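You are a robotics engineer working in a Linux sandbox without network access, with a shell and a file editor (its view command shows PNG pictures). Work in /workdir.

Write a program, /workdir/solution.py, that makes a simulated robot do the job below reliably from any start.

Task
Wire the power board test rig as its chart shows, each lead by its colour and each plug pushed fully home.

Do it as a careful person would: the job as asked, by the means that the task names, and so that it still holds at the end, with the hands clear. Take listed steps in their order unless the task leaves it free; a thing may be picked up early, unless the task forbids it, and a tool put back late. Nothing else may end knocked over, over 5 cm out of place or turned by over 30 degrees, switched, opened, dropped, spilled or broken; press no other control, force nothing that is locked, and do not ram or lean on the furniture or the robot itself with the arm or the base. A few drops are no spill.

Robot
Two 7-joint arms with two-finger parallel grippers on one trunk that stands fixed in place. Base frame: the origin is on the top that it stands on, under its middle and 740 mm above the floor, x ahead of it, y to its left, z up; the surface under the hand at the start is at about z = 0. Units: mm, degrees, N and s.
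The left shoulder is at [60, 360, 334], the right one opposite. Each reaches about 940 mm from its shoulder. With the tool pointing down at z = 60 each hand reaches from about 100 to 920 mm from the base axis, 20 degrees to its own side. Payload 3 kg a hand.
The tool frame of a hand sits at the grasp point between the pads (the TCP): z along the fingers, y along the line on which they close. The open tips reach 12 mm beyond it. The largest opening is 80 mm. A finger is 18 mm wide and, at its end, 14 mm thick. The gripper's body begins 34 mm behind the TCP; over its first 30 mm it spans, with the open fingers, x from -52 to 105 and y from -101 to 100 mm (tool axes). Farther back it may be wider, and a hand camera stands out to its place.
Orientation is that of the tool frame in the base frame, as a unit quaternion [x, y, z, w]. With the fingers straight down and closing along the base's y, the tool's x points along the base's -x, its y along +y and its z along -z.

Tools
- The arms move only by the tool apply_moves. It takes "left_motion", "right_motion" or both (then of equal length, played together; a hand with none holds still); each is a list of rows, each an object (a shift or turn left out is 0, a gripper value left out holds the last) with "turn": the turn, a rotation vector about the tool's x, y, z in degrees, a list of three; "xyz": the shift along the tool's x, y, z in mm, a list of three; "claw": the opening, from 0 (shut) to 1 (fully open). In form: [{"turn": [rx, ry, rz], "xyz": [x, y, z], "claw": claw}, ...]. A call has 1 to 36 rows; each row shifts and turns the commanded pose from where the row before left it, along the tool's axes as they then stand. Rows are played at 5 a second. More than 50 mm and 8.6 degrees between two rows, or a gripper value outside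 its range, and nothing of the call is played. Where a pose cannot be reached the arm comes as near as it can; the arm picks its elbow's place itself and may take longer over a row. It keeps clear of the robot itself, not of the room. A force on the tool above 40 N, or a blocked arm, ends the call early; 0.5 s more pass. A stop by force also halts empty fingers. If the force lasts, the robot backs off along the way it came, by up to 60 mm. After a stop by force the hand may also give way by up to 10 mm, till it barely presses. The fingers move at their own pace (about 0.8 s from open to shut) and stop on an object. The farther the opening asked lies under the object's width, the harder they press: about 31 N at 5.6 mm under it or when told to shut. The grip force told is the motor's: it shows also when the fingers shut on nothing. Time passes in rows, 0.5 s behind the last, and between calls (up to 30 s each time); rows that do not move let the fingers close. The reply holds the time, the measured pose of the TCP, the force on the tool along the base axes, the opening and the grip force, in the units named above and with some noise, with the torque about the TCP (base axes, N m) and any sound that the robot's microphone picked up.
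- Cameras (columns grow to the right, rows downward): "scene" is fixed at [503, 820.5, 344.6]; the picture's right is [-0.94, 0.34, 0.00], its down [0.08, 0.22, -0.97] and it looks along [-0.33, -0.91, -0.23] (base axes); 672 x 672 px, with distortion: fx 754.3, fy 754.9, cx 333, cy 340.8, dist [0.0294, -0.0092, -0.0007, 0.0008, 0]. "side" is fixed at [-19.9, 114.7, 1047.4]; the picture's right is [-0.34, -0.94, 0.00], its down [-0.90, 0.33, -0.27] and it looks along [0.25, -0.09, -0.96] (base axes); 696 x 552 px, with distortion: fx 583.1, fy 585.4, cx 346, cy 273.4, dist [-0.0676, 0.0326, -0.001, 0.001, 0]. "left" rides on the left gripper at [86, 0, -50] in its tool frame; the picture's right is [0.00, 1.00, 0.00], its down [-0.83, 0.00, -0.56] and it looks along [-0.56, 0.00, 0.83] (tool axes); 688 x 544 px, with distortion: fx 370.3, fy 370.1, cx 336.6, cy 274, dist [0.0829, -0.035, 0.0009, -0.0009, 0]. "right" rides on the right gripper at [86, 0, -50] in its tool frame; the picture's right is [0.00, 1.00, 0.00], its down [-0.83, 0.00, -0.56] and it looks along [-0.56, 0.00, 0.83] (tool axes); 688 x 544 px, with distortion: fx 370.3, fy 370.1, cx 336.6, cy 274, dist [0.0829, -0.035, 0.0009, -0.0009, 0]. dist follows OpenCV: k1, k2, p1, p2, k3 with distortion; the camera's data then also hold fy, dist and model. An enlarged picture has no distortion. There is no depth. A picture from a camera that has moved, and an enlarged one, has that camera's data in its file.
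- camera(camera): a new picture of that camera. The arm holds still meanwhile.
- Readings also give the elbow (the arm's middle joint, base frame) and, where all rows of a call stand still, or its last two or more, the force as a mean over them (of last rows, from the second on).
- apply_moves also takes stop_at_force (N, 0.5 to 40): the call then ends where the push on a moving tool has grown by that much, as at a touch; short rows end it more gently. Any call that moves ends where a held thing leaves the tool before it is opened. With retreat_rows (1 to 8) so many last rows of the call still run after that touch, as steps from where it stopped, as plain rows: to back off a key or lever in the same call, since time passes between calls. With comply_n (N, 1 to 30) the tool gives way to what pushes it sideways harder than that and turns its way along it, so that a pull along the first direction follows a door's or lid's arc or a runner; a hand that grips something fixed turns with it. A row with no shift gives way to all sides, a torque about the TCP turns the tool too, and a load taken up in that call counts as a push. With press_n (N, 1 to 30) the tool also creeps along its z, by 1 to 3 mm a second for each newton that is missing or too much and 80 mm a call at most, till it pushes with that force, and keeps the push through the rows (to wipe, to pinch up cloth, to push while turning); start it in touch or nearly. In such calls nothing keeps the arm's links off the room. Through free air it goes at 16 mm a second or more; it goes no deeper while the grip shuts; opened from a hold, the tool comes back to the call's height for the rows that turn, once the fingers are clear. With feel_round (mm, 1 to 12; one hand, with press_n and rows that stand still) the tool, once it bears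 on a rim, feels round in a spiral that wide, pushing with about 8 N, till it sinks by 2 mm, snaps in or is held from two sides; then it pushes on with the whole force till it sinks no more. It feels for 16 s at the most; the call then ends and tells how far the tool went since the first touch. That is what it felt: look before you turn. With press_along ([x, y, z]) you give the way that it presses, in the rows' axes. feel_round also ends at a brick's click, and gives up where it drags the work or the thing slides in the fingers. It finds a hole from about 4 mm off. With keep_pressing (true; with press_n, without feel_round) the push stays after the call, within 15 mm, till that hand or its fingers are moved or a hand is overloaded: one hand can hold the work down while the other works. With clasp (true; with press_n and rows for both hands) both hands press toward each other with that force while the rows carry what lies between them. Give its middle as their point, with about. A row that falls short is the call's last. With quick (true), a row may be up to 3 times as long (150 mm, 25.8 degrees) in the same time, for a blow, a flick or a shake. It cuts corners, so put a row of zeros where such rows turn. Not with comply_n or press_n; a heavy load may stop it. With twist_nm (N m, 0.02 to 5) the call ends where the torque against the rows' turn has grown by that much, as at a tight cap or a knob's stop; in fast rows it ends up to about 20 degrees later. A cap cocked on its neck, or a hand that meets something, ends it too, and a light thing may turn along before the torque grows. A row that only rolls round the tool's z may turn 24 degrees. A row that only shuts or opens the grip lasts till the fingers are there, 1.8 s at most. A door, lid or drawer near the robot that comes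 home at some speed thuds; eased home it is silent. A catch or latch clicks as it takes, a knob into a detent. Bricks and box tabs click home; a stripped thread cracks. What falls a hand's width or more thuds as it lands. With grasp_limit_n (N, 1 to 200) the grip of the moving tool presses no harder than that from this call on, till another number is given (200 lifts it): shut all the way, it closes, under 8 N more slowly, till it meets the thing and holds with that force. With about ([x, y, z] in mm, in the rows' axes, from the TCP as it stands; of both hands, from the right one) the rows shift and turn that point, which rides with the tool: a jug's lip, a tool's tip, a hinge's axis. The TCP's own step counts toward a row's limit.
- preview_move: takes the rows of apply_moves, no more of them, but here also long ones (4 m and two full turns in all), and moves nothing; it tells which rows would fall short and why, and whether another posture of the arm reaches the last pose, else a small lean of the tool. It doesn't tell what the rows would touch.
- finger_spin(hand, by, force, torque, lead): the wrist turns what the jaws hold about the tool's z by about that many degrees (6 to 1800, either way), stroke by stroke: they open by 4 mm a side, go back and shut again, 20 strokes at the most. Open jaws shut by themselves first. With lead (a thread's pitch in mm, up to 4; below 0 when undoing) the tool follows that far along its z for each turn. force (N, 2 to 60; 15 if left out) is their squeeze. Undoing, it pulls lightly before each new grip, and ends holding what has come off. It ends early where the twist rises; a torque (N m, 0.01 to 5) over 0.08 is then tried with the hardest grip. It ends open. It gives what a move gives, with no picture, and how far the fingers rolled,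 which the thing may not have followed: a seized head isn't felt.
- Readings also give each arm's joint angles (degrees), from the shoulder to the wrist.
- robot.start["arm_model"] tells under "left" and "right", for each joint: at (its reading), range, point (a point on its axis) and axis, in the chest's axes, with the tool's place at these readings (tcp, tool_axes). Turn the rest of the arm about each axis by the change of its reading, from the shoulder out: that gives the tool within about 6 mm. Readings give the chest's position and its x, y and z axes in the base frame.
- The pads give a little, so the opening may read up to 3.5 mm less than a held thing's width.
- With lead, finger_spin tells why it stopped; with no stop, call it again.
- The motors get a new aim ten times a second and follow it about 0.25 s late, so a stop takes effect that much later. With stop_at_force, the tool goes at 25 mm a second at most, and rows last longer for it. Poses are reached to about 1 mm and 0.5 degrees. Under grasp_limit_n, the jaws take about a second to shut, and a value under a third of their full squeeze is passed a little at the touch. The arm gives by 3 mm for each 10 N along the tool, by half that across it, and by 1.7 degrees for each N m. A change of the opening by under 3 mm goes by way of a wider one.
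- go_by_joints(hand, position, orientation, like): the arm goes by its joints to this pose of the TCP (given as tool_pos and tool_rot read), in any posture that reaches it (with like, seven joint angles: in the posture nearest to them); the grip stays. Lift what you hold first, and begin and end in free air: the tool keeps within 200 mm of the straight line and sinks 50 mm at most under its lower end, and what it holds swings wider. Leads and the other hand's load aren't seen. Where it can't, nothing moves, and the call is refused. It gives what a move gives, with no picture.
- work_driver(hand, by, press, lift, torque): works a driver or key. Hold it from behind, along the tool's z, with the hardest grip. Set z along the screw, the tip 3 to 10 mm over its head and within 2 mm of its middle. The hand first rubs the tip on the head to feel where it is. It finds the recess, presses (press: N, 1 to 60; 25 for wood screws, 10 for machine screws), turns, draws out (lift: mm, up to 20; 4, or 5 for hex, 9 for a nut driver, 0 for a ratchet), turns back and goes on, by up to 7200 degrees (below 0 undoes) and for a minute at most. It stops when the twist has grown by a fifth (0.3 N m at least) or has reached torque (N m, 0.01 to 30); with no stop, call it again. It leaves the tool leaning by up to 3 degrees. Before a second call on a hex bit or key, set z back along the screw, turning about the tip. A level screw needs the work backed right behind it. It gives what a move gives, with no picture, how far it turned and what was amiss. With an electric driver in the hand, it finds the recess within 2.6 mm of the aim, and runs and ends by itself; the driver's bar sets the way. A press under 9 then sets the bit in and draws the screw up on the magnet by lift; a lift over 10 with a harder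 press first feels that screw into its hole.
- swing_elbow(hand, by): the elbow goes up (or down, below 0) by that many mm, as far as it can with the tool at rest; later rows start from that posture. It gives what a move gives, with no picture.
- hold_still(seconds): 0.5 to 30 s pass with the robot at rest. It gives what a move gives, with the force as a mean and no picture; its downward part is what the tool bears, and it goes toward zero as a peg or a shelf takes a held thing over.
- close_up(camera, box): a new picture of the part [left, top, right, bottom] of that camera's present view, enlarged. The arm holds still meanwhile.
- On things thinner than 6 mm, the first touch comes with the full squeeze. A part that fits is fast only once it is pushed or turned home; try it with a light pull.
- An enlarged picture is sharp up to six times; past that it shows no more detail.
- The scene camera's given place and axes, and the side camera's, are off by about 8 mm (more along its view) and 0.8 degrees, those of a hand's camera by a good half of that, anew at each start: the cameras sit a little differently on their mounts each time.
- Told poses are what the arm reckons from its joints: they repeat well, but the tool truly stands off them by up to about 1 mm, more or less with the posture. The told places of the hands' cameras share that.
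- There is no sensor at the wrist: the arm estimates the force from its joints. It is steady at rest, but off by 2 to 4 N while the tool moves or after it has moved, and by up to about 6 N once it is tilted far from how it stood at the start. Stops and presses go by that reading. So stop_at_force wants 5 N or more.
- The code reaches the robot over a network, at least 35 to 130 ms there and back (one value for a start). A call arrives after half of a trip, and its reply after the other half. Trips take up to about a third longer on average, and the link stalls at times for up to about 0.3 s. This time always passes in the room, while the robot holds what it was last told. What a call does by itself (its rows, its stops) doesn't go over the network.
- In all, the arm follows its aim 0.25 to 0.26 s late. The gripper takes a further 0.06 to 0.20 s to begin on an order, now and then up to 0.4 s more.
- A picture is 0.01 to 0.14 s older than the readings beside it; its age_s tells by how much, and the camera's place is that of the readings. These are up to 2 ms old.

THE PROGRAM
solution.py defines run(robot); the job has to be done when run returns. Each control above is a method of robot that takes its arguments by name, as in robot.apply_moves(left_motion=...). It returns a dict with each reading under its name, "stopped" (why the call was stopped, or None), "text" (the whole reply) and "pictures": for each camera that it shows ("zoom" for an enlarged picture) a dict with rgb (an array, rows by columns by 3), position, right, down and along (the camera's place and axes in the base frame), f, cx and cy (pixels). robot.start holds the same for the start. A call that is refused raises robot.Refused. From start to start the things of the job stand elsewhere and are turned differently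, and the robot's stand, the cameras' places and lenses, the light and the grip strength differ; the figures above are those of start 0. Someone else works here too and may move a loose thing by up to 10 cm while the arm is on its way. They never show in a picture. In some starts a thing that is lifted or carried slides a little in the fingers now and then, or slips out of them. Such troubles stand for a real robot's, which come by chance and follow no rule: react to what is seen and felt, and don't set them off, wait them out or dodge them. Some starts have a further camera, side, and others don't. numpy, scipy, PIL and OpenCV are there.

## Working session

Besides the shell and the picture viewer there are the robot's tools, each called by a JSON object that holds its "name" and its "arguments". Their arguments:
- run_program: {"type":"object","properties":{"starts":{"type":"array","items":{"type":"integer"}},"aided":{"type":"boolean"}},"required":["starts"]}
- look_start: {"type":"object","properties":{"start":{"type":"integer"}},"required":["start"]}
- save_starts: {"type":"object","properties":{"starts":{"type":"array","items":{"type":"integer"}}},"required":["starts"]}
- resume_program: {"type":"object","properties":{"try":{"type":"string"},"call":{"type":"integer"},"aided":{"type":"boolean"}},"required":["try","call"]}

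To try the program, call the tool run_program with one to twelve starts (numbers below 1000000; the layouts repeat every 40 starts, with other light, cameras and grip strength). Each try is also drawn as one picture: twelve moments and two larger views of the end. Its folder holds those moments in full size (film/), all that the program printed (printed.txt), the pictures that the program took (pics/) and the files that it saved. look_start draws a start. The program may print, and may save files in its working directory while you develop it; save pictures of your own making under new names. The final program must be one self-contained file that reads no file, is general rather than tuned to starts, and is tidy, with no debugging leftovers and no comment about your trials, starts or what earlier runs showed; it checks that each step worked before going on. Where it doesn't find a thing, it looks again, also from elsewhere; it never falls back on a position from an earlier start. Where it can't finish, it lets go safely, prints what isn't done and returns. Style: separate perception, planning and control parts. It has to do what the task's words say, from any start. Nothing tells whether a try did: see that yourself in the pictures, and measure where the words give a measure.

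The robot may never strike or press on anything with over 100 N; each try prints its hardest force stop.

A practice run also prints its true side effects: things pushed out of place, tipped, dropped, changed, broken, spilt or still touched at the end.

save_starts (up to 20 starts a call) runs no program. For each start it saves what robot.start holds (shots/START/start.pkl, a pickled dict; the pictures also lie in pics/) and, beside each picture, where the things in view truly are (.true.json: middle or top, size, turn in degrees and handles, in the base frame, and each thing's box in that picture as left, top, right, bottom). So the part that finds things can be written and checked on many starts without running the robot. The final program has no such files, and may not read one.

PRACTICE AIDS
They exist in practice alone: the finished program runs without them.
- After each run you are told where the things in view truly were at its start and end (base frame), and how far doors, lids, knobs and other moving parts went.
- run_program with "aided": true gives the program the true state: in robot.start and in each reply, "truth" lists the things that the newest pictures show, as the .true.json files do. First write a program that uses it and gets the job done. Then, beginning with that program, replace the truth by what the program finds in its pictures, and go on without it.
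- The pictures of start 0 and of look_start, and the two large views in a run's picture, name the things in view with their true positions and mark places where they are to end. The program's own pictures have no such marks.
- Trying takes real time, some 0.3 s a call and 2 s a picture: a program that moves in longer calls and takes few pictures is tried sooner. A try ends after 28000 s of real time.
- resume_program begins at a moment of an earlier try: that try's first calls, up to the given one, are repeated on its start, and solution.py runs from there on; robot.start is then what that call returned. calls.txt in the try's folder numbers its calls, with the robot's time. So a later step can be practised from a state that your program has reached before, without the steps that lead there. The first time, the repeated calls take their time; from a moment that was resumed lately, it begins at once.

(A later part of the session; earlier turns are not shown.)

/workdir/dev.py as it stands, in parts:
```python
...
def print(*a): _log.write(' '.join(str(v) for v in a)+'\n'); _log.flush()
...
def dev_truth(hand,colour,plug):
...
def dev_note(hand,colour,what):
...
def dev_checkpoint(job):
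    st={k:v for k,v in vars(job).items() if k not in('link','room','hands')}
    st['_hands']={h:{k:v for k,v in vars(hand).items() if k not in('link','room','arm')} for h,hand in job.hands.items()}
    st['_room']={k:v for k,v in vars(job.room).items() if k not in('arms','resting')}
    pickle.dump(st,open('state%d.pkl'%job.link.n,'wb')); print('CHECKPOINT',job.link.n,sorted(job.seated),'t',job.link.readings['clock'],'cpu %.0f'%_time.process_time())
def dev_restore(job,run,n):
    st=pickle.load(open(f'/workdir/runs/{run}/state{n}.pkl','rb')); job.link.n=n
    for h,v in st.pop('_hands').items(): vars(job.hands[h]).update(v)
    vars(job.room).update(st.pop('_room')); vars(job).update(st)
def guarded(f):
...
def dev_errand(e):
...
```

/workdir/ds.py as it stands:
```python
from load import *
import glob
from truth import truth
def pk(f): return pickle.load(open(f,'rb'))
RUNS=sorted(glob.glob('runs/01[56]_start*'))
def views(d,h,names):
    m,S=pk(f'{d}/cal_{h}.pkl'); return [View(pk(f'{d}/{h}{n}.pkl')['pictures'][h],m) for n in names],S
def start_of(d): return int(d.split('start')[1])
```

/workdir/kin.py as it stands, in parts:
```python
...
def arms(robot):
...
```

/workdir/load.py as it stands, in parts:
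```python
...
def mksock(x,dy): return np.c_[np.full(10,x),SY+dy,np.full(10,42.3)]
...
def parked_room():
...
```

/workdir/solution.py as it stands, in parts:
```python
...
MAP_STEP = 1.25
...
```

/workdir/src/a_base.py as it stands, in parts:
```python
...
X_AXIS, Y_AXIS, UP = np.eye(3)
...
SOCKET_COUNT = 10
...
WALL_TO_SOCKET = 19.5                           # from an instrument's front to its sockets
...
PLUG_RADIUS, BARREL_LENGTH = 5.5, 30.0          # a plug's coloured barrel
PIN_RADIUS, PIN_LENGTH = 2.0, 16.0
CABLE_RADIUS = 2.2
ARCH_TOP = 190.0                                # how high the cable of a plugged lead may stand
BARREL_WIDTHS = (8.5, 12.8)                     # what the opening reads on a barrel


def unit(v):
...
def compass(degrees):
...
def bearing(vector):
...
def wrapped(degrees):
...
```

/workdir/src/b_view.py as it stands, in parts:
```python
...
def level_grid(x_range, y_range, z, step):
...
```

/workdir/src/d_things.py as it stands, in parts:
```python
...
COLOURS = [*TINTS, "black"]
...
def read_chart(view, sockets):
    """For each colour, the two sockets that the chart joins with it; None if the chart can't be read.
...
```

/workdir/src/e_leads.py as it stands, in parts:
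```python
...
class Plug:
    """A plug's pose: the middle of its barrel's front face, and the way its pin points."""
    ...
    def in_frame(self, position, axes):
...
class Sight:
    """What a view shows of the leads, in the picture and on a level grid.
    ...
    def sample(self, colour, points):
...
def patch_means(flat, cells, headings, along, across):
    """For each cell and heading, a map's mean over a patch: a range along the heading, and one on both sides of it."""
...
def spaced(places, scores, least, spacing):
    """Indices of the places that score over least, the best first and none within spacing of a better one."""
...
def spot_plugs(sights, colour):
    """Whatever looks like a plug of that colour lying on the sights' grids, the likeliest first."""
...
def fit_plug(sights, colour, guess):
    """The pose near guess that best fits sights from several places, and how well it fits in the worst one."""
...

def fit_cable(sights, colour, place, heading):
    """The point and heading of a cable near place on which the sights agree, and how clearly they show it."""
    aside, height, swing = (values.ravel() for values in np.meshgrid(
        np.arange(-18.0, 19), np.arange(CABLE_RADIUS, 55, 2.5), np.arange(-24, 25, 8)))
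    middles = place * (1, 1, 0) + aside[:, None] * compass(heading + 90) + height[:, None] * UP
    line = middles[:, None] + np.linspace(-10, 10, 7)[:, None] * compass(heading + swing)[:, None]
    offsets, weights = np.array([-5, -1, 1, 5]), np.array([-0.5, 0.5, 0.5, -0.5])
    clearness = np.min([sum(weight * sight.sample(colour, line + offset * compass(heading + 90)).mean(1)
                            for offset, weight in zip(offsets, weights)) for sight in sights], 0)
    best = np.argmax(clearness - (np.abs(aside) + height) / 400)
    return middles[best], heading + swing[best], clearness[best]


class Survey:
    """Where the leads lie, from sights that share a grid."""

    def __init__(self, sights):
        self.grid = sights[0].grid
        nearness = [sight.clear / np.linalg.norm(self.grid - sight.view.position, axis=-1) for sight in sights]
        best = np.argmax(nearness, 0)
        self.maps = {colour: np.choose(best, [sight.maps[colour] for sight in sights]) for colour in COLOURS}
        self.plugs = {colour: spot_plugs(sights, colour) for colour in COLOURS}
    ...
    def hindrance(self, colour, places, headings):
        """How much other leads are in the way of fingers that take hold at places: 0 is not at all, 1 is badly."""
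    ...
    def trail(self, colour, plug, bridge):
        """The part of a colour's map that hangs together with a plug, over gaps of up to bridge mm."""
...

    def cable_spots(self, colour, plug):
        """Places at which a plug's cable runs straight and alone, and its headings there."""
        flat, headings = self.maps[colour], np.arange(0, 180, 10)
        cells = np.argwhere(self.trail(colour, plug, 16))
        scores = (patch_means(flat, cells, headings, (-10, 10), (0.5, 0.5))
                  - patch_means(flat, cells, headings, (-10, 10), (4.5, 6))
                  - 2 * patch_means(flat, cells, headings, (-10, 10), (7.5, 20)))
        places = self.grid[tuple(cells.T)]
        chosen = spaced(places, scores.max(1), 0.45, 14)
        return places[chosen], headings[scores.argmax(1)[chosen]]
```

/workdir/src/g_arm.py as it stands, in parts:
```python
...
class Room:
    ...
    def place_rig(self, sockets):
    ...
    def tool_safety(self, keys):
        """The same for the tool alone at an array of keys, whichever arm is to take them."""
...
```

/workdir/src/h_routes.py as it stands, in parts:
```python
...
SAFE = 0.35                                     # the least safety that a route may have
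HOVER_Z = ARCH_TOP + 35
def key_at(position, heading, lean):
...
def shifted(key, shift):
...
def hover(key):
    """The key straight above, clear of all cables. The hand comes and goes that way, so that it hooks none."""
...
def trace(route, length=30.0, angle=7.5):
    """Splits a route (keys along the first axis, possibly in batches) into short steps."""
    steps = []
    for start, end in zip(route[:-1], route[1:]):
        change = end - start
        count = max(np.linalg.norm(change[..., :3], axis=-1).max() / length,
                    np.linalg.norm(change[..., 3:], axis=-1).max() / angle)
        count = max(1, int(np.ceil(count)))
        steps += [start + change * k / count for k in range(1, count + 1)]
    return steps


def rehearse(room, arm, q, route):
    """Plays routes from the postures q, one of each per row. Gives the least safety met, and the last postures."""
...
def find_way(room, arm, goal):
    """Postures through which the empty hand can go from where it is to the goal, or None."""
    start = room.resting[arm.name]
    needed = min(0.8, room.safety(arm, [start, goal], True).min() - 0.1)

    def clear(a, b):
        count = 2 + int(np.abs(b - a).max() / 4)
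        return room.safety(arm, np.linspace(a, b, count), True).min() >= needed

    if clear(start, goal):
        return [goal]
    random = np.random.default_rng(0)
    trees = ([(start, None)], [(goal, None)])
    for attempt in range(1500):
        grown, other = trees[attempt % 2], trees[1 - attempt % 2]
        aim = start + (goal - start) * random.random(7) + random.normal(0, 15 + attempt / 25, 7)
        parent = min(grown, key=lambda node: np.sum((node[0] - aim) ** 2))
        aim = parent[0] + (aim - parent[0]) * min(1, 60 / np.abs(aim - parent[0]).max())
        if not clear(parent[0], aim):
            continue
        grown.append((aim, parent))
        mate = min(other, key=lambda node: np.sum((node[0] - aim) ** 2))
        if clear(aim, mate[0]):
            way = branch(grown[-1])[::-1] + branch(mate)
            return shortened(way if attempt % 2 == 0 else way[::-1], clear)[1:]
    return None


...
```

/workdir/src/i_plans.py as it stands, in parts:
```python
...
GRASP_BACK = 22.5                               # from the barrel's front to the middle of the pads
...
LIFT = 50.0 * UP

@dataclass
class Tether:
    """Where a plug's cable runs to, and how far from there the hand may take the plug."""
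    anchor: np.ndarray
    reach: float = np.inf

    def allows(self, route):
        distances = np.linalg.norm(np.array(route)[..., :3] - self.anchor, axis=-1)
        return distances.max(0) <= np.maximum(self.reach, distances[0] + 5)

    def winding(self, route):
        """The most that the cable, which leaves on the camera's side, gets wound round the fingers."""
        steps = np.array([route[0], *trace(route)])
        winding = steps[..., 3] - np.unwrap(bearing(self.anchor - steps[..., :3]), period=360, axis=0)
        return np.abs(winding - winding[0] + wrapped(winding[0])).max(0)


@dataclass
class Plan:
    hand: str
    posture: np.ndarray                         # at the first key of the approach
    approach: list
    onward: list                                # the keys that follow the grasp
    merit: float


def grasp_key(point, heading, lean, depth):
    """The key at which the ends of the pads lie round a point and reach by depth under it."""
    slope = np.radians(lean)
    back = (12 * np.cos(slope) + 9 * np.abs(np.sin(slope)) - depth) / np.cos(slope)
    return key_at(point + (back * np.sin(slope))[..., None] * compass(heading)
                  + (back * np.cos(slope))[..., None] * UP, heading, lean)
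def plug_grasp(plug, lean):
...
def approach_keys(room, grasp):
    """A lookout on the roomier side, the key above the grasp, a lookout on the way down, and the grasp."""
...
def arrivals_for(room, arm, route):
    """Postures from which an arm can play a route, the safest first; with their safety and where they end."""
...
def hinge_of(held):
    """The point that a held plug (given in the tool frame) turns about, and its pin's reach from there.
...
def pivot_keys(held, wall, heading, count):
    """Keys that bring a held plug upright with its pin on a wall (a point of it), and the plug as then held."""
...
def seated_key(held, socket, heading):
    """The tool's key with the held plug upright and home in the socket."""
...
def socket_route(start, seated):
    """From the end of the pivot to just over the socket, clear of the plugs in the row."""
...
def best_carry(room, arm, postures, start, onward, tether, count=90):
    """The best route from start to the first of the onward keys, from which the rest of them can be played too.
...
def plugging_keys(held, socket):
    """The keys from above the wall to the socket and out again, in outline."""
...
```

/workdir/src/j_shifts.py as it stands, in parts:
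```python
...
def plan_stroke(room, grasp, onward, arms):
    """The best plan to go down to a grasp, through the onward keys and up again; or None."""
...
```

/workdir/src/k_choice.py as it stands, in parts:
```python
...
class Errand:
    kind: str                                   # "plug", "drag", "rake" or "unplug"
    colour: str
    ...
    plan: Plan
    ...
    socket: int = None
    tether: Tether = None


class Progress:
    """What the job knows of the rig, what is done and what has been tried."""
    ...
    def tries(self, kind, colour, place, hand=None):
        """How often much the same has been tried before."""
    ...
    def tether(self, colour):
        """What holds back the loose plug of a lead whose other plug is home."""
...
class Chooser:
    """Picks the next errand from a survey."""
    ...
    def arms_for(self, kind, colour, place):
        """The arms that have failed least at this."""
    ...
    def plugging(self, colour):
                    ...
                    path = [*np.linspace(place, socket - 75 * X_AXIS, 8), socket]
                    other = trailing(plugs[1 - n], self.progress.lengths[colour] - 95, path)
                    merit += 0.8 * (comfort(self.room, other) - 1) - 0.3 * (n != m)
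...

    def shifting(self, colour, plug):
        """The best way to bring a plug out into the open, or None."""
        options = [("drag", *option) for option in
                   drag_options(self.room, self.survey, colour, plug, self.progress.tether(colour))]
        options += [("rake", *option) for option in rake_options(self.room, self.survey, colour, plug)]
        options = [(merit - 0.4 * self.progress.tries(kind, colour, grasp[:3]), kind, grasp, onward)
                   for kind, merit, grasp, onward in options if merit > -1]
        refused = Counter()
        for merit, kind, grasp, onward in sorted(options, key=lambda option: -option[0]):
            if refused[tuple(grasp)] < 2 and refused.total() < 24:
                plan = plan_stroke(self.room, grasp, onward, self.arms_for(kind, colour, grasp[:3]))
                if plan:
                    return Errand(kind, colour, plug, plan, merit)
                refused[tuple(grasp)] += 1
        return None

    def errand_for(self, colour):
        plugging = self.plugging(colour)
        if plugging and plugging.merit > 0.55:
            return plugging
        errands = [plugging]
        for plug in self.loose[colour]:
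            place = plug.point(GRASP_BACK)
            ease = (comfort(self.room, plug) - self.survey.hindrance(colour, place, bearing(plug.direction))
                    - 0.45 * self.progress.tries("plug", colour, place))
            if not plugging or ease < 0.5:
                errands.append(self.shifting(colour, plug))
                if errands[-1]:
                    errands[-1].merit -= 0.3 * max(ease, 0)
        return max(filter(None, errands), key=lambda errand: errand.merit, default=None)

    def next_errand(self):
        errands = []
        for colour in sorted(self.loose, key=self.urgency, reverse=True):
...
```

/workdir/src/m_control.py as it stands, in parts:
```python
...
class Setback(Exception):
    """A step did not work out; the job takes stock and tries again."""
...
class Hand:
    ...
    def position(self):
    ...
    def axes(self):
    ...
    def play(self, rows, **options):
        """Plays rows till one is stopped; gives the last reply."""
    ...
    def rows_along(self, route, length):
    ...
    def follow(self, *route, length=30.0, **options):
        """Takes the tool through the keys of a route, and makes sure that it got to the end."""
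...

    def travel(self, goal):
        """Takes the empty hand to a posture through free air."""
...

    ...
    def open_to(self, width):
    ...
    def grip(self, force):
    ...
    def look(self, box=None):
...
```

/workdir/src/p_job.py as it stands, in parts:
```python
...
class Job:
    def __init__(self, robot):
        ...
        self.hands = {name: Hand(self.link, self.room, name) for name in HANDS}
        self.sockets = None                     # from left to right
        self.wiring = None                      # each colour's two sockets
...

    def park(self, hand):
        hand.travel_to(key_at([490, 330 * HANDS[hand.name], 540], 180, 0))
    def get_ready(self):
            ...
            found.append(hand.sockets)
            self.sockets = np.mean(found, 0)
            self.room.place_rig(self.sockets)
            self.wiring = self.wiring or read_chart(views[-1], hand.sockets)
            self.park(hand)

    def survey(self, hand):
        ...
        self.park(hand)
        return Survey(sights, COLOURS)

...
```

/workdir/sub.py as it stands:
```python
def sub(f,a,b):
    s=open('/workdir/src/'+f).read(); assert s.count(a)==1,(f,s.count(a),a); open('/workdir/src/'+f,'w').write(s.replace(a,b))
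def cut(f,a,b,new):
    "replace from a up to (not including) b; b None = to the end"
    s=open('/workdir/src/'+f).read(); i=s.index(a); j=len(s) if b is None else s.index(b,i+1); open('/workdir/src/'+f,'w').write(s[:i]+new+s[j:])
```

```bash
cd /workdir && python3 - <<'EOF'
from sub import *
sub('h_routes.py','''axis=-1).max() / length,''','''axis=-1).max(initial=0) / length,''')
sub('h_routes.py','''axis=-1).max() / angle)''','''axis=-1).max(initial=0) / angle)''')
EOF
python3 t4.py 2>&1 | sed 's/  */ /g; s/\.\([] ]\)/\1/g' | cut -c1-200
```

```text
runs/015_start2 [307.13 232.92 42.45]
 bla 1.81 (232,230,90 c1.0) (256,-200,-90 c0.4) plug right m 0.62/0.77 plug [232 230] s 1 at [232 208 13 -90 0] to [ 237 189 71 -180 -10] 0.3s
 gre 1.69 (212,3,90 c0.7) (200,-318,-90 c0.0) plug right m 0.75/0.31 plug [212 4] s 7 at [212 -17 15 -90 -10] to [ 237 -119 66 -180 -10] 1.2s
 blu 1.42 (84,77,110 c0.0) (167,-230,-69 c0.6) drag left m 0.62/0.80 plug [ 168 -230] s None at [ 145 -160 12 100 0] to [ 187 -125 18 100 0] 0.9s
 yel 0.39 (151,149,80 c0.8) (82,-167,-100 c0.0) plug right m 0.14/0.74 plug [151 150] s 3 at [ 147 128 13 -100 0] to [ 237 67 71 -180 -10] 0.9s
 red 0.14 (-11,205,110 c0.0) (95,-97,-69 c0.0) None 0.8s
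runs/016_start1 [358.05 182.1 42.67]
 gre 1.90 (271,80,90 c1.0) (267,-244,-100 c1.0) plug left m 0.67/0.76 plug [ 267 -245] s 9 at [ 271 -223 13 80 0] to [ 288 -284 71 180 -10] 0.4s
 yel 1.85 (261,218,90 c1.0) (247,-108,-90 c1.0) plug left m 0.92/0.77 plug [ 248 -109] s 4 at [248 -86 13 90 0] to [288 -55 71 180 -10] 0.6s
 blu 1.63 (213,-38,80 c0.8) (162,-357,-100 c0.0) plug right m 0.52/0.57 plug [214 -39] s 6 at [ 210 -61 13 -100 0] to [ 288 -131 71 -180 -10] 1.5s
 red 1.27 (118,117,80 c0.0) (46,-199,-100 c0.0) None 1.2s
 bla 0.88 (209,92,100 c0.9) (318,-329,-69 c0.0) plug right m 0.94/0.75 plug [210 92] s 1 at [214 70 13 -80 0] to [ 288 138 71 -180 -10] 0.5s
runs/016_start10 [357.28 132.21 42.75]
 bla 2.00 (296,128,90 c0.8) (301,-303,-90 c0.5) plug left m 0.70/0.72 plug [ 301 -304] s 5 at [ 301 -281 13 90 0] to [ 288 -143 71 180 -10] 0.3s
 gre 1.86 (265,-22,90 c1.0) (253,-343,-90 c0.3) plug left m 0.96/0.76 plug [ 254 -344] s 9 at [ 254 -321 13 90 0] to [ 288 -334 71 180 -10] 0.3s
 yel 1.78 (228,112,90 c1.0) (241,-210,-90 c1.0) plug right m 0.94/0.73 plug [229 112] s 3 at [229 90 13 -90 0] to [ 287 -34 71 -180 -10] 0.4s
 red 1.56 (178,99,100 c0.5) (157,-218,-90 c1.0) plug right m 0.87/0.61 plug [179 100] s 0 at [182 79 15 -80 -10] to [ 287 132 66 -180 -10] 0.4s
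 blu 0.58 (142,-3,110 c0.0) (206,-319,-80 c0.0) drag right m 0.73/0.75 plug [142 -3] s None at [159 -48 12 300 0] to [210 -29 18 300 0] 1.3s
runs/016_start11 [356.92 232.52 42.6 ]
 bla 1.98 (278,197,90 c1.0) (306,-232,-90 c0.4) plug right m 0.63/0.78 plug [279 198] s 1 at [279 175 13 -90 0] to [ 287 188 71 -180 -10] 0.4s
 red 1.58 (223,324,70 c0.0) (122,15,-109 c0.0) drag right m 0.77/0.80 plug [122 16] s None at [142 82 12 70 0] to [222 82 18 70 0] 0.6s
 gre 0.86 (265,93,80 c1.0) (251,-220,-90 c1.0) plug left m 0.78/0.77 plug [ 251 -220] s 9 at [ 251 -198 13 90 0] to [ 287 -234 71 180 -10] 0.3s
 yel 0.71 (243,196,90 c1.0) (185,-114,-120 c0.8) rake left m 0.70/0.80 plug [ 185 -114] s None at [ 216 -103 13 180 0] to [ 191 -103 13 180 0] 0.5s
 blu 0.64 (221,53,80 c0.9) (161,-259,-100 c0.8) plug left m 0.91/0.73 plug [221 54] s 6 at [ 217 31 13 -100 0] to [ 287 -81 71 -180 -10] 0.4s
runs/016_start15 [357.71 132.7 42.59]
 bla 1.96 (271,167,100 c1.0) (307,-261,-90 c0.4) plug right m 0.63/0.76 plug [271 167] s 1 at [275 145 13 -80 0] to [ 288 89 71 -180 -10] 0.4s
 gre 1.96 (266,-23,100 c1.0) (307,-343,-80 c0.0) plug left m 0.78/0.55 plug [ 308 -344] s 9 at [ 303 -320 15 100 10] to [ 290 -334 79 180 -10] 0.6s
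 red 1.64 (210,214,80 c1.0) (176,-107,-90 c0.8) plug right m 0.40/0.62 plug [210 215] s 0 at [ 206 193 13 -100 0] to [ 288 133 71 -180 -10] 0.5s
 blu 1.58 (110,-88,119 c0.5) (236,-382,-69 c0.0) drag left m 0.48/0.80 plug [110 -88] s None at [ 141 -138 12 300 0] to [ 216 -165 18 300 0] 2.1s
 yel 0.56 (216,52,70 c0.8) (118,-254,-100 c0.3) plug left m 0.91/0.75 plug [216 53] s 3 at [ 209 32 13 -110 0] to [ 288 -34 71 -180 -10] 0.4s
runs/016_start22 [356.61 232.55 42.43]
 bla 1.98 (293,270,90 c0.9) (295,-161,-90 c0.8) plug right m 0.84/0.76 plug [294 270] s 1 at [294 248 13 -90 0] to [ 287 189 71 -180 -10] 0.3s
 gre 1.93 (278,35,90 c1.0) (280,-286,-90 c1.0) plug left m 0.80/0.77 plug [ 280 -286] s 9 at [ 280 -264 13 90 0] to [ 288 -232 71 180 -10] 0.3s
 red 1.43 (72,146,110 c0.0) (182,-156,-69 c1.0) plug left m -0.20/0.66 plug [ 183 -157] s 2 at [ 175 -135 13 110 0] to [287 111 71 180 -10] 1.2s
 blu 0.62 (210,92,80 c0.8) (159,-223,-100 c1.0) plug left m 0.79/0.74 plug [ 160 -224] s 8 at [ 164 -200 15 80 10] to [ 289 -188 79 180 -10] 0.6s
 yel 0.55 (216,167,70 c1.0) (112,-134,-120 c0.1) plug left m 0.59/0.38 plug [ 112 -134] s 4 at [ 123 -116 15 60 -10] to [287 -4 66 180 -10] 0.4s
runs/016_start3 [357.57 232.36 42.35]
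 gre 1.86 (275,30,90 c1.0) (239,-284,-100 c1.0) plug left m 0.87/0.76 plug [ 240 -285] s 9 at [ 244 -263 13 80 0] to [ 287 -234 71 180 -10] 0.3s
 blu 1.59 (152,77,100 c0.1) (200,-236,-80 c0.9) drag left m 0.54/0.80 plug [ 200 -236] s None at [ 180 -169 12 100 0] to [ 222 -133 18 100 0] 0.8s
 bla 0.84 (271,206,90 c1.0) (234,-222,-100 c1.0) plug right m 0.97/0.78 plug [271 206] s 1 at [271 184 13 -90 0] to [ 287 188 71 -180 -10] 0.3s
 yel 0.74 (223,256,90 c1.0) (217,-66,-90 c0.9) plug left m 0.90/0.76 plug [218 -66] s 4 at [218 -44 13 90 0] to [287 -5 71 180 -10] 0.3s
 red 0.65 (114,196,100 c0.6) (277,38,29 c1.0) plug right m 0.89/0.71 plug [115 196] s 0 at [119 172 15 -80 10] to [ 289 232 79 -180 -10] 0.5s
runs/016_start5 [307.29 283.67 41.97]
 bla 1.83 (228,248,90 c1.0) (266,-181,-80 c0.4) rake left m 0.82/0.42 plug [ 266 -181] s None at [ 277 -168 13 180 0] to [ 254 -168 13 180 0] 0.5s
 gre 1.69 (225,172,80 c1.0) (187,-149,-100 c1.0) plug left m 0.62/0.76 plug [ 187 -150] s 9 at [ 191 -128 13 80 0] to [ 238 -186 71 180 -10] 0.3s
 yel 1.63 (190,352,90 c0.0) (188,27,-90 c0.3) drag right m 0.76/0.80 plug [189 28] s None at [185 86 12 90 0] to [171 165 18 90 0] 0.7s
 blu 1.58 (156,34,100 c0.0) (193,-282,-80 c0.3) drag left m 0.65/0.80 plug [ 194 -282] s None at [ 182 -194 12 80 0] to [ 244 -142 18 80 0] 0.9s
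 red 1.46 (145,210,90 c0.9) (132,-112,-90 c0.2) plug right m 0.92/0.70 plug [145 210] s 0 at [145 186 15 -90 10] to [ 239 284 79 -180 -10] 0.3s
runs/016_start9 [357.09 231.45 42.43]
 bla 2.03 (305,190,90 c0.5) (311,-240,-90 c0.4) rake right m 0.83/0.80 plug [305 190] s None at [322 177 13 180 0] to [304 177 13 180 0] 0.4s
 yel 1.83 (240,303,90 c0.7) (258,-17,-80 c1.0) plug right m 0.92/0.26 plug [240 304] s 3 at [240 280 15 -90 10] to [ 289 65 79 -180 -10] 0.4s
 gre 1.78 (194,157,110 c1.0) (275,-156,-80 c1.0) plug left m 0.94/0.74 plug [ 275 -156] s 9 at [ 271 -134 13 100 0] to [ 287 -235 71 180 -10] 0.4s
 blu 1.55 (93,17,119 c0.0) (235,-274,-59 c0.8) drag left m 0.63/0.80 plug [94 18] s None at [148 -95 12 290 0] to [ 251 -133 18 290 0] 0.9s
 red 0.35 (112,140,90 c0.0) (97,-182,-90 c0.3) drag right m 0.49/0.57 plug [112 140] s None at [116 79 14 90 15] to [158 115 20 90 15] 0.9s
```

```bash
cd /workdir && cat > t5.py <<'EOF'
from load import *
room=parked_room(); room.place_rig(mksock(307,0)); arms=list(room.arms.values())
sets={'A':[(0,0),(0,15),(0,-15),(0,-30)],'B':[(o,l) for o in(-35,35) for l in (0,15,-15,-30)],'C':[(o,l) for o in(0,-35,35) for l in (-45,)],'D':[(o,l) for o in(-60,60) for l in (0,15,-15,-30,-45)]}
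ys=range(int(sys.argv[1]),int(sys.argv[2]),30)
print('    ',*['%5d'%y for y in ys])
for x in (0,30,60,90,120,150):
    row=[]
    for y in ys:
        res='  .  '
        for name,S in sets.items():
            G=np.array([grasp_key(np.array([x,y,2.2]),90.+side+o,float(l),2.2) for side in (0,180) for o,l in S])
            G=G[room.tool_safety(G)>SAFE]; best=None
            for g in G:
                l=shifted(g,20*UP); p=plan_stroke(room,g,[l,shifted(l,[70,0,0])],arms)
                if p: best=p; break
            if best: res='%s%s%+3d'%(name,best.hand[0],best.approach[-1][4]); break
            if len(G): res='  k  '
        row.append(res)
    print('%4d'%x,*row,flush=True)
EOF
(python3 t5.py -240 0 > /tmp/a.txt &  python3 t5.py 0 270 > /tmp/b.txt; wait); cat /tmp/a.txt /tmp/b.txt
```

```text
      -240  -210  -180  -150  -120   -90   -60   -30
   0   k     k   Bl+15 Bl +0 Bl +0   k     .     .  
  30   k     k     k     k   Bl +0 Al+15   .     .  
  60   k   Cr-45 Al+15 Bl-15 Bl +0 Al+15   .     .  
  90   k   Cr-45 Al+15 Bl +0 Al +0 Al+15   .     .  
 120 Cr-45 Cr-45 Al+15 Al +0 Al +0 Al +0 Cl-45   .  
 150 Cl-45 Al+15 Al +0 Al +0 Al +0 Al +0 Al-15 Bl-30
         0    30    60    90   120   150   180   210   240
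   0   .     .     .     k     k     k     k     k     k  
  30   .     .     .   Ar+15 Br +0   k     k     k     k  
  60   .     .     .   Ar+15 Br +0 Br-15 Al-30 Cl-45   k  
  90   .     .     .   Ar+15 Ar +0 Br-15 Al-30 Cl-45   k  
 120   .     .   Cr-45 Ar +0 Ar +0 Ar-15 Al-30 Cl-45 Cl-45
 150 Br-30 Br+15 Ar+15 Ar +0 Ar +0 Ar +0 Ar +0 Ar-30 Cr-45
```

```bash
cd /workdir && python3 - <<'EOF'
from sub import *
cut('e_leads.py','def fit_cable','class Survey','''@dataclass
class Rod:
    """A short, straight piece of a lead: a part of its cable, or a barrel."""
    middle: np.ndarray
    heading: float
    radius: float


def fit_rod(sights, colour, guess):
    """The rod near guess, at any height, on which the sights agree; and how clearly they show it."""
    aside, height, swing = (values.ravel() for values in np.meshgrid(
        np.arange(-18.0, 19), np.arange(guess.radius, 55, 2.5), np.arange(-24, 25, 8)))
    across = compass(guess.heading + 90)
    middles = guess.middle * (1, 1, 0) + aside[:, None] * across + height[:, None] * UP
    line = middles[:, None] + np.linspace(-10, 10, 7)[:, None] * compass(guess.heading + swing)[:, None]

    def share(sight, offset):
        return np.mean([sight.sample(colour, line + side * offset * across) for side in (-1, 1)], (0, 2))

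    clearness = np.min([share(sight, guess.radius - 1.2) - share(sight, guess.radius + 2.5) for sight in sights], 0)
    best = np.argmax(clearness - (np.abs(aside) + height) / 400)
    return Rod(middles[best], guess.heading + swing[best], guess.radius), clearness[best]


''')
cut('e_leads.py','    def cable_spots',None,'''    def holds(self, colour, plug):
        """Where a plug can be dragged by: its barrel, and the places where its cable runs straight and alone."""
        flat, headings = self.maps[colour], np.arange(0, 180, 10)
        cells = np.argwhere(self.trail(colour, plug, 16))
        scores = (patch_means(flat, cells, headings, (-10, 10), (0.5, 0.5))
                  - patch_means(flat, cells, headings, (-10, 10), (4.5, 6))
                  - 2 * patch_means(flat, cells, headings, (-10, 10), (7.5, 20)))
        places = self.grid[tuple(cells.T)]
        return [Rod(plug.point(14), bearing(plug.direction), PLUG_RADIUS)] + [
            Rod(np.append(places[k, :2], CABLE_RADIUS), headings[scores[k].argmax()], CABLE_RADIUS)
            for k in spaced(places, scores.max(1), 0.45, 18) if 45 < np.linalg.norm(places[k] - plug.front) < 240]
''')
sub('i_plans.py','''    merit: float


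def grasp_key''','''    merit: float

    @property
    def grasp(self):
        return self.approach[-1]


def grasp_key''')
EOF
cat > src/j_shifts.py <<'EOF'


# ---- Bringing a plug out into the open -----------------------------------------------
# A plug that lies too near an instrument, a plugged socket or the robot is first moved: the hand
# drags it by its cable, or rakes it away from the instruments with shut fingers.

@dataclass
class Stroke:
    """A way to move a plug, with a choice of level shifts for the hand and the merit of each."""
    kind: str                                   # "drag" or "rake"
    hold: Rod
    grasp: np.ndarray
    shifts: np.ndarray
    merits: np.ndarray


def stroke_keys(kind, grasp, shift):
    if kind == "rake":
        return [shifted(grasp, shift)]
    return [shifted(grasp, 20 * UP), shifted(grasp, shift + 20 * UP), shifted(grasp, shift + 6 * UP)]


def towed(plug, leash, path):
    """Where a plug comes to lie when a point of its cable, leash mm away, is led along a path."""
    place, direction = plug.point(BARREL_LENGTH / 2), plug.direction
    for point in path:
        offset = (place - point) * (1, 1, 0)
        pulled = np.maximum(np.linalg.norm(offset, axis=-1, keepdims=True) - leash, 0)
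        place, direction = place - pulled * unit(offset), unit(direction + pulled / 15 * unit(offset))
    return Plug(place + BARREL_LENGTH / 2 * direction, direction)


def comfort(room, plug):
    """How surely plugs that lie about so can be taken: 1 at best, 0 or less where they can't."""
    errors = np.array([(0, 0, 0, 0, 0), (8, 15, 0, 15, 0), (8, -15, 0, -15, 0), (-12, 15, 0, -15, 0), (-12, -15, 0, 15, 0)])
    roomy = np.clip(room.tool_safety(plug_grasp(plug, 0.0)[..., None, :] + errors) / 0.8, 0, 1).mean(-1)
    cramped = np.maximum(160 - plug.front[..., 0], 0) + np.maximum(np.abs(plug.front[..., 1]) - 280, 0)
    return roomy - cramped / 200


def outlook(room, survey, colour, plug):
    """How well it would be for plugs to lie so."""
    return comfort(room, plug) - 0.3 * survey.hindrance(colour, plug.point(GRASP_BACK), bearing(plug.direction)).clip(max=1)


def rod_grasp(rod, heading, lean):
    return grasp_key(rod.middle, heading, lean, min(rod.middle[2], 10.0))


def drags(room, survey, colour, plug, tether):
    """The ways to drag a plug."""
    shifts = (np.array([30, 55, 80, 110, 145])[:, None, None] * compass(np.arange(0, 360, 20))).reshape(-1, 3)
    side, skew, lean = (values.ravel() for values in np.meshgrid((0, 180), (0, -35, 35), (0.0, 15, -15, -30, -45)))
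    for hold in survey.holds(colour, plug):
        leash = np.linalg.norm(hold.middle - plug.point(BARREL_LENGTH / 2))
        ends = hold.middle + shifts
        moved = towed(plug, leash, [hold.middle + share * shifts for share in np.linspace(0, 1, 7)])
        if leash < 45:
            moved = Plug(plug.front + shifts, np.broadcast_to(plug.direction, shifts.shape))
        merits = (outlook(room, survey, colour, moved) - survey.hindrance(colour, hold.middle, hold.heading)
                  - (leash + np.linalg.norm(shifts, axis=1)) / 700)
        allowed = ((ends[:, 0] < room.front_x - 35) & (ends[:, 1] < max(hold.middle[1], room.left_y))
                   & tether.allows([moved.front * 0 + plug.front, moved.front]))
        best = np.argsort(-merits)
        best = best[allowed[best]][:12]
        grasps = rod_grasp(hold, hold.heading + side + skew, lean)
        safety = np.where((skew == 0) | (hold.middle[0] < room.front_x - 60), room.tool_safety(grasps), 0)
        awkward = 0.3 * np.maximum(0.8 - safety, 0) + np.abs(lean) / 300 + np.abs(skew) / 200
        for k in np.flatnonzero(safety > SAFE) if len(best) else []:
            yield Stroke("drag", hold, grasps[k], shifts[best], merits[best] - awkward[k])


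def rake_key(room, barrel, lean):
    """The key at which shut fingers come down between a barrel and the instruments, or on it if the gap is too small."""
    behind = barrel.middle[0] + barrel.radius + 12 + 15 * abs(compass(barrel.heading)[0])
    return grasp_key(np.array([min(behind, room.front_x - 11.5), barrel.middle[1], 1.2]), 180.0, lean, 0.0)


def rakes(room, survey, colour, plug):
    """The ways to rake a plug that lies along the instruments away from them."""
    if abs(plug.direction[0]) > 0.8 or plug.front[0] < room.front_x - 120:
        return
    barrel = Rod(plug.point(14), bearing(plug.direction), PLUG_RADIUS)
    shifts = -np.arange(15.0, 125, 10)[:, None] * X_AXIS
    moved = Plug(plug.front + shifts, np.broadcast_to(np.sign(plug.direction[1]) * Y_AXIS, shifts.shape))
    merits = outlook(room, survey, colour, moved) + shifts[:, 0] / 400
    for lean in (0.0, 10.0, 20.0):
        grasp = rake_key(room, barrel, lean)
        slack = (barrel.middle[0] + PLUG_RADIUS + 9 - grasp[0]) * X_AXIS
        if room.tool_safety(grasp) > SAFE:
            yield Stroke("rake", barrel, grasp, shifts + slack,
                         merits - 0.3 * survey.hindrance(colour, grasp[:3], 180.0) - lean / 300)


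def plan_stroke(room, stroke, arms):
    """The best plan for a stroke, or None."""
    approach, plans = approach_keys(room, stroke.grasp), []
    for arm in arms:
        arrivals, safety, ends = arrivals_for(room, arm, approach)
        if len(arrivals):
            start, shift = np.indices((min(len(arrivals), 4), len(stroke.shifts))).reshape(2, -1)
            onward = stroke_keys(stroke.kind, stroke.grasp, stroke.shifts[shift])
            safety = np.minimum(safety[start], rehearse(room, arm, ends[start], [stroke.grasp, *onward, hover(onward[-1])])[0])
            merits = np.where(safety > SAFE, stroke.merits[shift] + 0.3 * (safety - 0.8), -np.inf)
            best = np.argmax(merits)
            if safety[best] > SAFE:
                onward = stroke_keys(stroke.kind, stroke.grasp, stroke.shifts[shift[best]])
                plans.append(Plan(arm.name, arrivals[start[best]], approach, onward, merits[best]))
    return max(plans, key=lambda plan: plan.merit, default=None)
EOF
python3 - <<'EOF'
from sub import *
sub('k_choice.py','trailing(plugs','towed(plugs')
sub('k_choice.py','''    tether: Tether = None
''','''    tether: Tether = None
    hold: Rod = None
''')
cut('k_choice.py','    def shifting','    def next_errand','''    def shifting(self, colour, plug):
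        """The best way to bring a plug out into the open, or None."""
        strokes = [*drags(self.room, self.survey, colour, plug, self.progress.tether(colour)),
                   *rakes(self.room, self.survey, colour, plug)]
        for stroke in strokes:
            stroke.merits = stroke.merits - 0.4 * self.progress.tries(stroke.kind, colour, stroke.hold.middle)
        best = None
        for stroke in sorted(strokes, key=lambda stroke: -stroke.merits.max())[:80]:
            if best and best.merit > stroke.merits.max() - 0.1:
                break
            plan = plan_stroke(self.room, stroke, self.arms_for(stroke.kind, colour, stroke.hold.middle))
            if plan and (not best or plan.merit > best.merit):
                best = Errand(stroke.kind, colour, plug, plan, plan.merit, hold=stroke.hold)
        return best

    def ease(self, colour, plug):
        """How readily a plug can be taken where it lies: 1 at best."""
        place = plug.point(GRASP_BACK)
        return (comfort(self.room, plug) - self.survey.hindrance(colour, place, bearing(plug.direction))
                - 0.45 * self.progress.tries("plug", colour, place))

    def errand_for(self, colour):
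        """The next step for a lead: to plug it in if that looks well, else to shift its worse placed plug."""
        plugging = self.plugging(colour)
        if plugging and plugging.merit > 0.55:
            return plugging
        for plug in sorted(self.loose[colour], key=lambda plug: self.ease(colour, plug)):
            shifting = (not plugging or self.ease(colour, plug) < 0.5) and self.shifting(colour, plug)
            if shifting and (not plugging or shifting.merit > plugging.merit):
                return shifting
        return plugging

''')
EOF
python3 t4.py 2>&1 | sed 's/  */ /g; s/\.\([] ]\)/\1/g' | grep -v 'plug [rl]' | cut -c1-200
```

```text
runs/015_start2 [307.13 232.92 42.45]
 blu 1.42 (84,77,110 c-0.4) (167,-230,-69 c0.6) drag left m 0.23/0.23 plug [85 78] s None at [134 -91 12 300 0] to [ 245 -184 18 300 0] 0.5s
 yel 0.39 (151,149,80 c0.7) (82,-167,-100 c0.2) drag left m 0.58/0.58 plug [ 82 -167] s None at [ 85 -153 12 80 0] to [ 165 -153 18 80 0] 0.8s
 red 0.14 (-11,205,110 c0.0) (95,-97,-69 c-0.3) drag left m 0.14/0.14 plug [ 95 -98] s None at [ 91 -87 14 -70 15] to [ 227 -136 20 -70 15] 0.5s
runs/016_start1 [358.05 182.1 42.67]
 blu 1.63 (213,-38,80 c0.8) (162,-357,-100 c-0.4) drag left m 0.56/0.56 plug [ 162 -357] s None at [ 184 -248 14 70 15] to [ 268 -178 20 70 15] 0.7s
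 red 1.27 (118,117,80 c-0.0) (46,-199,-100 c0.4) drag right m 0.82/0.82 plug [119 117] s None at [116 103 12 80 0] to [178 155 18 80 0] 0.5s
runs/016_start10 [357.28 132.21 42.75]
 blu 0.58 (142,-3,110 c-0.1) (206,-319,-80 c-0.2) drag left m 0.65/0.65 plug [ 206 -320] s None at [ 191 -234 15 270 -30] to [ 210 -126 21 270 -30] 0.5s
runs/016_start11 [356.92 232.52 42.6 ]
 red 1.58 (223,324,70 c-0.2) (122,15,-109 c-0.2) drag right m 0.64/0.64 plug [224 324] s None at [221 312 14 35 15] to [248 265 20 35 15] 0.4s
 yel 0.71 (243,196,90 c1.0) (185,-114,-120 c0.8) drag left m 0.53/0.53 plug [ 185 -114] s None at [216 -54 12 60 0] to [268 -73 18 60 0] 0.6s
runs/016_start15 [357.71 132.7 42.59]
 blu 1.58 (110,-88,119 c0.6) (236,-382,-69 c-0.2) drag left m 0.66/0.66 plug [ 236 -383] s None at [ 232 -370 12 -35 0] to [ 251 -261 18 -35 0] 1.7s
runs/016_start22 [356.61 232.55 42.43]
 red 1.43 (72,146,110 c-0.3) (182,-156,-69 c1.0) drag right m 0.42/0.42 plug [ 72 147] s None at [ 77 131 14 75 -15] to [180 169 20 75 -15] 1.4s
runs/016_start3 [357.57 232.36 42.35]
 blu 1.59 (152,77,100 c0.1) (200,-236,-80 c0.9) drag right m 0.68/0.68 plug [152 77] s None at [155 63 12 65 0] to [169 142 18 65 0] 0.7s
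runs/016_start5 [307.29 283.67 41.97]
 bla 1.83 (228,248,90 c1.0) (266,-181,-80 c0.4) rake left m 0.82/0.82 plug [ 266 -181] s None at [ 277 -167 13 180 0] to [ 253 -167 13 180 0] 0.6s
 yel 1.63 (190,352,90 c-0.4) (188,27,-90 c0.3) drag right m 0.50/0.50 plug [190 352] s None at [189 180 12 110 0] to [208 72 18 110 0] 0.3s
 blu 1.58 (156,34,100 c-0.0) (193,-282,-80 c0.3) drag left m 0.46/0.46 plug [156 35] s None at [166 -81 12 90 0] to [ 185 -190 18 90 0] 0.7s
runs/016_start9 [357.09 231.45 42.43]
 bla 2.03 (305,190,90 c0.5) (311,-240,-90 c0.4) rake left m 0.82/0.82 plug [ 311 -240] s None at [ 327 -226 13 180 0] to [ 301 -226 13 180 0] 0.3s
 blu 1.55 (93,17,119 c-0.3) (235,-274,-59 c0.8) drag left m 0.68/0.68 plug [94 18] s None at [141 -72 12 280 0] to [ 245 -110 18 280 0] 0.5s
 red 0.35 (112,140,90 c-0.0) (97,-182,-90 c0.5) drag right m 0.82/0.82 plug [112 140] s None at [112 126 12 90 0] to [164 145 18 90 0] 0.7s
```

```bash
cd /workdir && python3 - <<'EOF'
from sub import *
sub('j_shifts.py','cramped = np.maximum(160 - plug.front[..., 0], 0) +','cramped = 1.5 * np.maximum(160 - plug.front[..., 0], 0) +')
sub('h_routes.py','''    needed = min(0.8, room.safety(arm, [start, goal], True).min() - 0.1)
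''','''    aloft = room.safety(arm, start, True)[0] > 0
    needed = min(0.8, room.safety(arm, [start, goal], aloft).min() - 0.1)
''')
sub('h_routes.py','np.linspace(a, b, count), True)','np.linspace(a, b, count), aloft)')
sub('m_control.py','''    def travel(self, goal):''','''    def vet(self, *route):
        """Makes sure that a route, worked out from a closer look, has room."""
        start = self.key
        start[3] = route[0][3] + wrapped(start[3] - route[0][3])
        if rehearse(self.room, self.arm, self.room.resting[self.name], [start, *route])[0][0] < 0.1:
            raise Setback(f"the {self.name} hand has too little room there")

    def travel(self, goal):''')
EOF
cat > src/n_skills.py <<'EOF'


# ---- Taking hold and letting go ------------------------------------------------------

NARROW = 17.0                                   # the opening with which the fingers go down among the leads
FULL_GRIP, PIVOT_GRIP = 200.0, 10.0             # N
SNAG = 18.0                                     # N: more than it takes to brush a cable aside


def look_closely(hand, plan, place):
    """Goes through the plan's two lookouts; gives what they show round a place, the nearer sight first."""
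    grid = level_grid(place[0] + np.array([-70, 70]), place[1] + np.array([-70, 70]), place[2], MAP_STEP)
    hand.open_to(NARROW)
    hand.travel(plan.posture)
    first = hand.look()
    hand.follow(*plan.approach[1:3])
    return [Sight(view, grid, hand.room.solid_distance) for view in (hand.look(), first)]


def come_down(hand, key, force):
    """Lowers the fingers to a key; gives how far above it they met something."""
    hand.follow(shifted(key, 18 * UP))
    hand.play(hand.rows_along([key], 3.0), stop_at_force=force)
    return hand.position[2] - key[2]


def take_hold(hand, grasp, widths):
    """Goes down to a grasp and shuts the fingers on something whose width lies in a range."""
    if come_down(hand, grasp, 14) > 5:
        raise Setback("the fingers came down on something")
    hand.grip(FULL_GRIP)
    make_sure_of_hold(hand, widths)


def make_sure_of_hold(hand, widths=BARREL_WIDTHS):
    if not widths[0] < hand.opening < widths[1]:
        raise Setback(f"the fingers stand {hand.opening:.1f} mm apart, which is not what they should hold")


def withdraw(hand):
    """Lets go, and rises clear of the cables. Where one lies across the hand, it ducks out towards the robot."""
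    hand.open_to(NARROW + 3)
    for _ in range(4):
        if hand.position[2] > HOVER_Z - 10:
            return
        if not hand.play(hand.rows_along([hover(hand.key)], 15.0), stop_at_force=10)["stopped"]:
            return
        aside = shifted(hand.key, -35 * X_AXIS - 12 * UP * (hand.position[2] > 95))
        if hand.room.tool_safety(aside) > SAFE:
            hand.play(hand.rows_along([aside], 8.0), stop_at_force=SNAG)


# ---- Moving a plug on the table ------------------------------------------------------

def find_hold(hand, errand):
    sights = look_closely(hand, errand.plan, errand.hold.middle)
    hold, clearness = fit_rod(sights, errand.colour, errand.hold)
    print('rod',errand.hold,hold,clearness)
    if clearness < 0.35:
        raise Setback(f"the {errand.colour} lead is not where it was seen")
    return hold


def drag(hand, errand):
    hold, plan = find_hold(hand, errand), errand.plan
    grasp = rod_grasp(hold, plan.grasp[3] + hold.heading - errand.hold.heading, plan.grasp[4])
    shift = (plan.onward[-1] - plan.grasp)[:3] * (1, 1, 0)
    hand.vet(shifted(grasp, 60 * UP), grasp, *stroke_keys("drag", grasp, shift))
    if abs(np.sin(np.radians(grasp[3] - hold.heading))) > 0.2:
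        hand.open_to(26 + 2 * hold.radius)
    hand.follow(shifted(grasp, 60 * UP))
    take_hold(hand, grasp, BARREL_WIDTHS if hold.radius == PLUG_RADIUS else CABLE_WIDTHS)
    hand.follow(*stroke_keys("drag", hand.key, shift), length=10, stop_at_force=12)


def rake(hand, errand):
    grasp = rake_key(hand.room, find_hold(hand, errand), errand.plan.grasp[4])
    shift = (errand.plan.onward[-1] - errand.plan.grasp)[:3]
    hand.vet(shifted(grasp, 60 * UP), grasp, shifted(grasp, shift))
    hand.open_to(6)
    hand.follow(shifted(grasp, 60 * UP), shifted(grasp, 45 * UP))
    hand.follow(shifted(grasp, 18 * UP), length=5, stop_at_force=12)
    if come_down(hand, grasp, 6) > 13:
        raise Setback("the fingers came down on something")
    hand.follow(shifted(hand.key, shift + (grasp[2] - hand.position[2]).clip(-2, 0) * UP), length=5, stop_at_force=SNAG)
    hand.follow(shifted(hand.key, 25 * UP))


# ---- Plugging in ---------------------------------------------------------------------

def pick_up(hand, errand):
    """Takes the errand's plug off the table; gives it as it is held."""
    sights = look_closely(hand, errand.plan, errand.plug.front)
    near = [plug for plug in spot_plugs(sights[:1], errand.colour)
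            if np.linalg.norm(plug.front - errand.plug.front) < 22 and plug.direction @ errand.plug.direction > 0.8]
    plug, quality = fit_plug(sights, errand.colour, (near + [errand.plug])[0])
    print('fit',len(near),plug.front,plug.direction*100,quality,'truth',dev_truth(hand,errand.colour,plug))
    if quality < 0.35:
        raise Setback(f"the {errand.colour} plug is not where it was seen")
    grasp = plug_grasp(plug, errand.plan.grasp[4] + np.degrees(np.arcsin(-plug.direction[2])).clip(0, 10) * 0)
    hand.vet(shifted(grasp, 60 * UP), grasp)
    hand.follow(shifted(grasp, 60 * UP))
    take_hold(hand, grasp, BARREL_WIDTHS)
    held = plug.in_frame(hand.position, hand.axes)
    hand.follow(shifted(hand.key, LIFT), length=10, stop_at_force=SNAG)
    return Plug(held.front * (1, 0, 1), unit(held.direction * (1, 0, 1)))


def touch_wall(hand, held, wall):
    """Moves the pin up to the wall; gives the plug as that shows it to be held."""
    hinge, reach = hinge_of(held)
    direction = hand.axes @ held.direction

    def slid():
        return (wall[0] - (hand.position + hand.axes @ hinge)[0]) / direction[0] - reach - 1.5

    for _ in range(4):
        if slid() < -12:
            break
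        ahead = shifted(hand.key, (slid() + 13) * X_AXIS)
        if hand.play(hand.rows_along([ahead], 1.5), stop_at_force=5)["stopped"] and slid() < 8:
            print('slid',slid())
            return Plug(held.front + slid() * held.direction, held.direction)
    raise Setback("the pin did not meet the instrument's front")


def stand_upright(hand, held, wall):
    """Rolls the held plug upright against the wall; gives it as then held."""
    held = touch_wall(hand, held, wall)
    keys, upright = pivot_keys(held, wall, hand.key[3], 12)
    hand.grip(PIVOT_GRIP)
    hand.follow(*keys, length=2.5)
    hand.grip(FULL_GRIP)
    make_sure_of_hold(hand)
    return upright


def snapped(reply):
    return "snap" in str(reply.get("heard"))


def find_hole(hand, held, socket):
    """Takes the upright plug from the wall to the socket and feels it in; tells whether it snapped home."""
    seated = seated_key(held, socket, hand.key[3])
    hand.follow(*socket_route(hand.key, seated), shifted(seated, (PIN_LENGTH + 3) * UP), length=6, stop_at_force=SNAG)
    make_sure_of_hold(hand)
    reply = hand.play([{}] * 3, press_n=20, feel_round=6, press_along=(hand.axes.T @ -UP).tolist())
    print('insert',hand.position-seated[:3],reply.get('heard'),reply['stopped'])
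    if hand.position[2] > seated[2] + PIN_LENGTH - 5 and not snapped(reply):
        raise Setback("the pin did not find the hole")
    return snapped(reply)


def push_home(hand, socket):
    """Takes a new, square hold of a plug that stands in its socket and pushes it down."""
    hand.open_to(NARROW)
    grasp = key_at(socket + 28 * UP, hand.key[3], -6)
    hand.follow(grasp, length=4)
    hand.grip(FULL_GRIP)
    make_sure_of_hold(hand)
    reply = hand.play(hand.rows_along([shifted(grasp, -16 * UP)], 1.5), stop_at_force=24)
    print('push',hand.position-grasp[:3],reply.get('heard'),reply['stopped'])
    if not snapped(reply) and not reply["stopped"]:
        raise Setback("the plug did not go home")


def put_back(hand, passed):
    """Takes a held plug back through the keys that it came by, and sets it down."""
    if hand.position[0] > hand.room.front_x - 45:
        hand.follow(shifted(hand.key, max(0.0, 105 - hand.position[2]) * UP - 4 * X_AXIS), length=10)
    hand.follow(*passed[::-1], length=15)
    hand.play(hand.rows_along([shifted(passed[0], 4 * UP - LIFT)], 4.0), stop_at_force=6)


def plug_in(hand, errand):
    socket = hand.sockets[errand.socket]
    held = pick_up(hand, errand)
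    passed = [hand.key]
    try:
        onward = plugging_keys(held, socket)
        carry = best_carry(hand.room, hand.arm, hand.room.resting[hand.name][None], passed[0], onward, errand.tether)
        if not carry:
            raise Setback("there is no way to the socket from here")
        for key in carry[1][1:]:
            hand.follow(key, length=10, stop_at_force=SNAG)
            passed.append(key)
        hand.follow(passed[-1] + onward[1] - onward[0], length=10, stop_at_force=SNAG)
        make_sure_of_hold(hand)
        dev_note(hand,errand.colour,'at wall')
        held = stand_upright(hand, held, socket - WALL_TO_SOCKET * X_AXIS)
        dev_note(hand,errand.colour,'upright')
        if not find_hole(hand, held, socket):
            push_home(hand, socket)
    except Setback:
        if hand.opening > 1:
            put_back(hand, passed)
        raise
EOF
python3 - <<'EOF'
from sub import *
sub('a_base.py','BARREL_WIDTHS = (8.5, 12.8)                     # what the opening reads on a barrel\n','BARREL_WIDTHS, CABLE_WIDTHS = (8.5, 12.8), (0.7, 8.0)       # what the opening reads on them\n')
sub('n_skills.py',' + np.degrees(np.arcsin(-plug.direction[2])).clip(0, 10) * 0','')
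cut('p_job.py','        self.sockets = None ','    def park','''        self.progress = None

''')
sub('p_job.py','''            self.sockets = np.mean(found, 0)
            self.room.place_rig(self.sockets)
            self.wiring = self.wiring or read_chart(views[-1], hand.sockets)
            self.park(hand)
''','''            self.room.place_rig(np.mean(found, 0))
            wiring = read_chart(views[-1], hand.sockets)
            self.park(hand)
        self.progress = Progress(np.mean(found, 0), wiring)
''')
cut('p_job.py','        return Survey(sights, COLOURS)',None,'''        return Survey(sights)

    def carry_out(self, errand):
        hand, progress = self.hands[errand.plan.hand], self.progress
        place = errand.hold.middle if errand.hold else errand.plug.point(GRASP_BACK)
        progress.tried.append((errand.kind, errand.colour, hand.name, place))
        try:
            {"plug": plug_in, "drag": drag, "rake": rake}[errand.kind](hand, errand)
            if errand.kind == "plug":
                progress.seated.add(errand.socket)
                self.room.plugged.append(progress.sockets[errand.socket])
        except Setback as setback:
            print('SETBACK',setback)
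        withdraw(hand)
        dev_note(hand,errand.colour,'done')

    def work(self):
        hand = self.hands["right"]
        while len(self.progress.seated) < SOCKET_COUNT and len(self.progress.tried) < 30:
            dev_checkpoint(self)
            errand = Chooser(self.room, self.progress, self.survey(hand)).next_errand()
            if not errand:
                break
            print('DO',errand.colour,dev_errand(errand))
            hand = self.hands[errand.plan.hand]
            self.carry_out(errand)
''')
EOF
python3 - <<'EOF'
s=open('/workdir/dev.py').read()
s=s.replace("""    pickle.dump(st,open('state%d.pkl'%job.link.n,'wb')); print('CHECKPOINT',job.link.n,sorted(job.seated)""","""    st['progress']=vars(job.progress)
    pickle.dump(st,open('state%d.pkl'%job.link.n,'wb')); print('CHECKPOINT',job.link.n,sorted(job.progress.seated)""")
s=s.replace("""    vars(job.room).update(st.pop('_room')); vars(job).update(st)""","""    vars(job.room).update(st.pop('_room')); job.progress=Progress(None,None); vars(job.progress).update(st.pop('progress')); vars(job).update(st)""")
open('/workdir/dev.py','w').write(s)
EOF
./mk.sh e2.py
```

```text
(no output)
```

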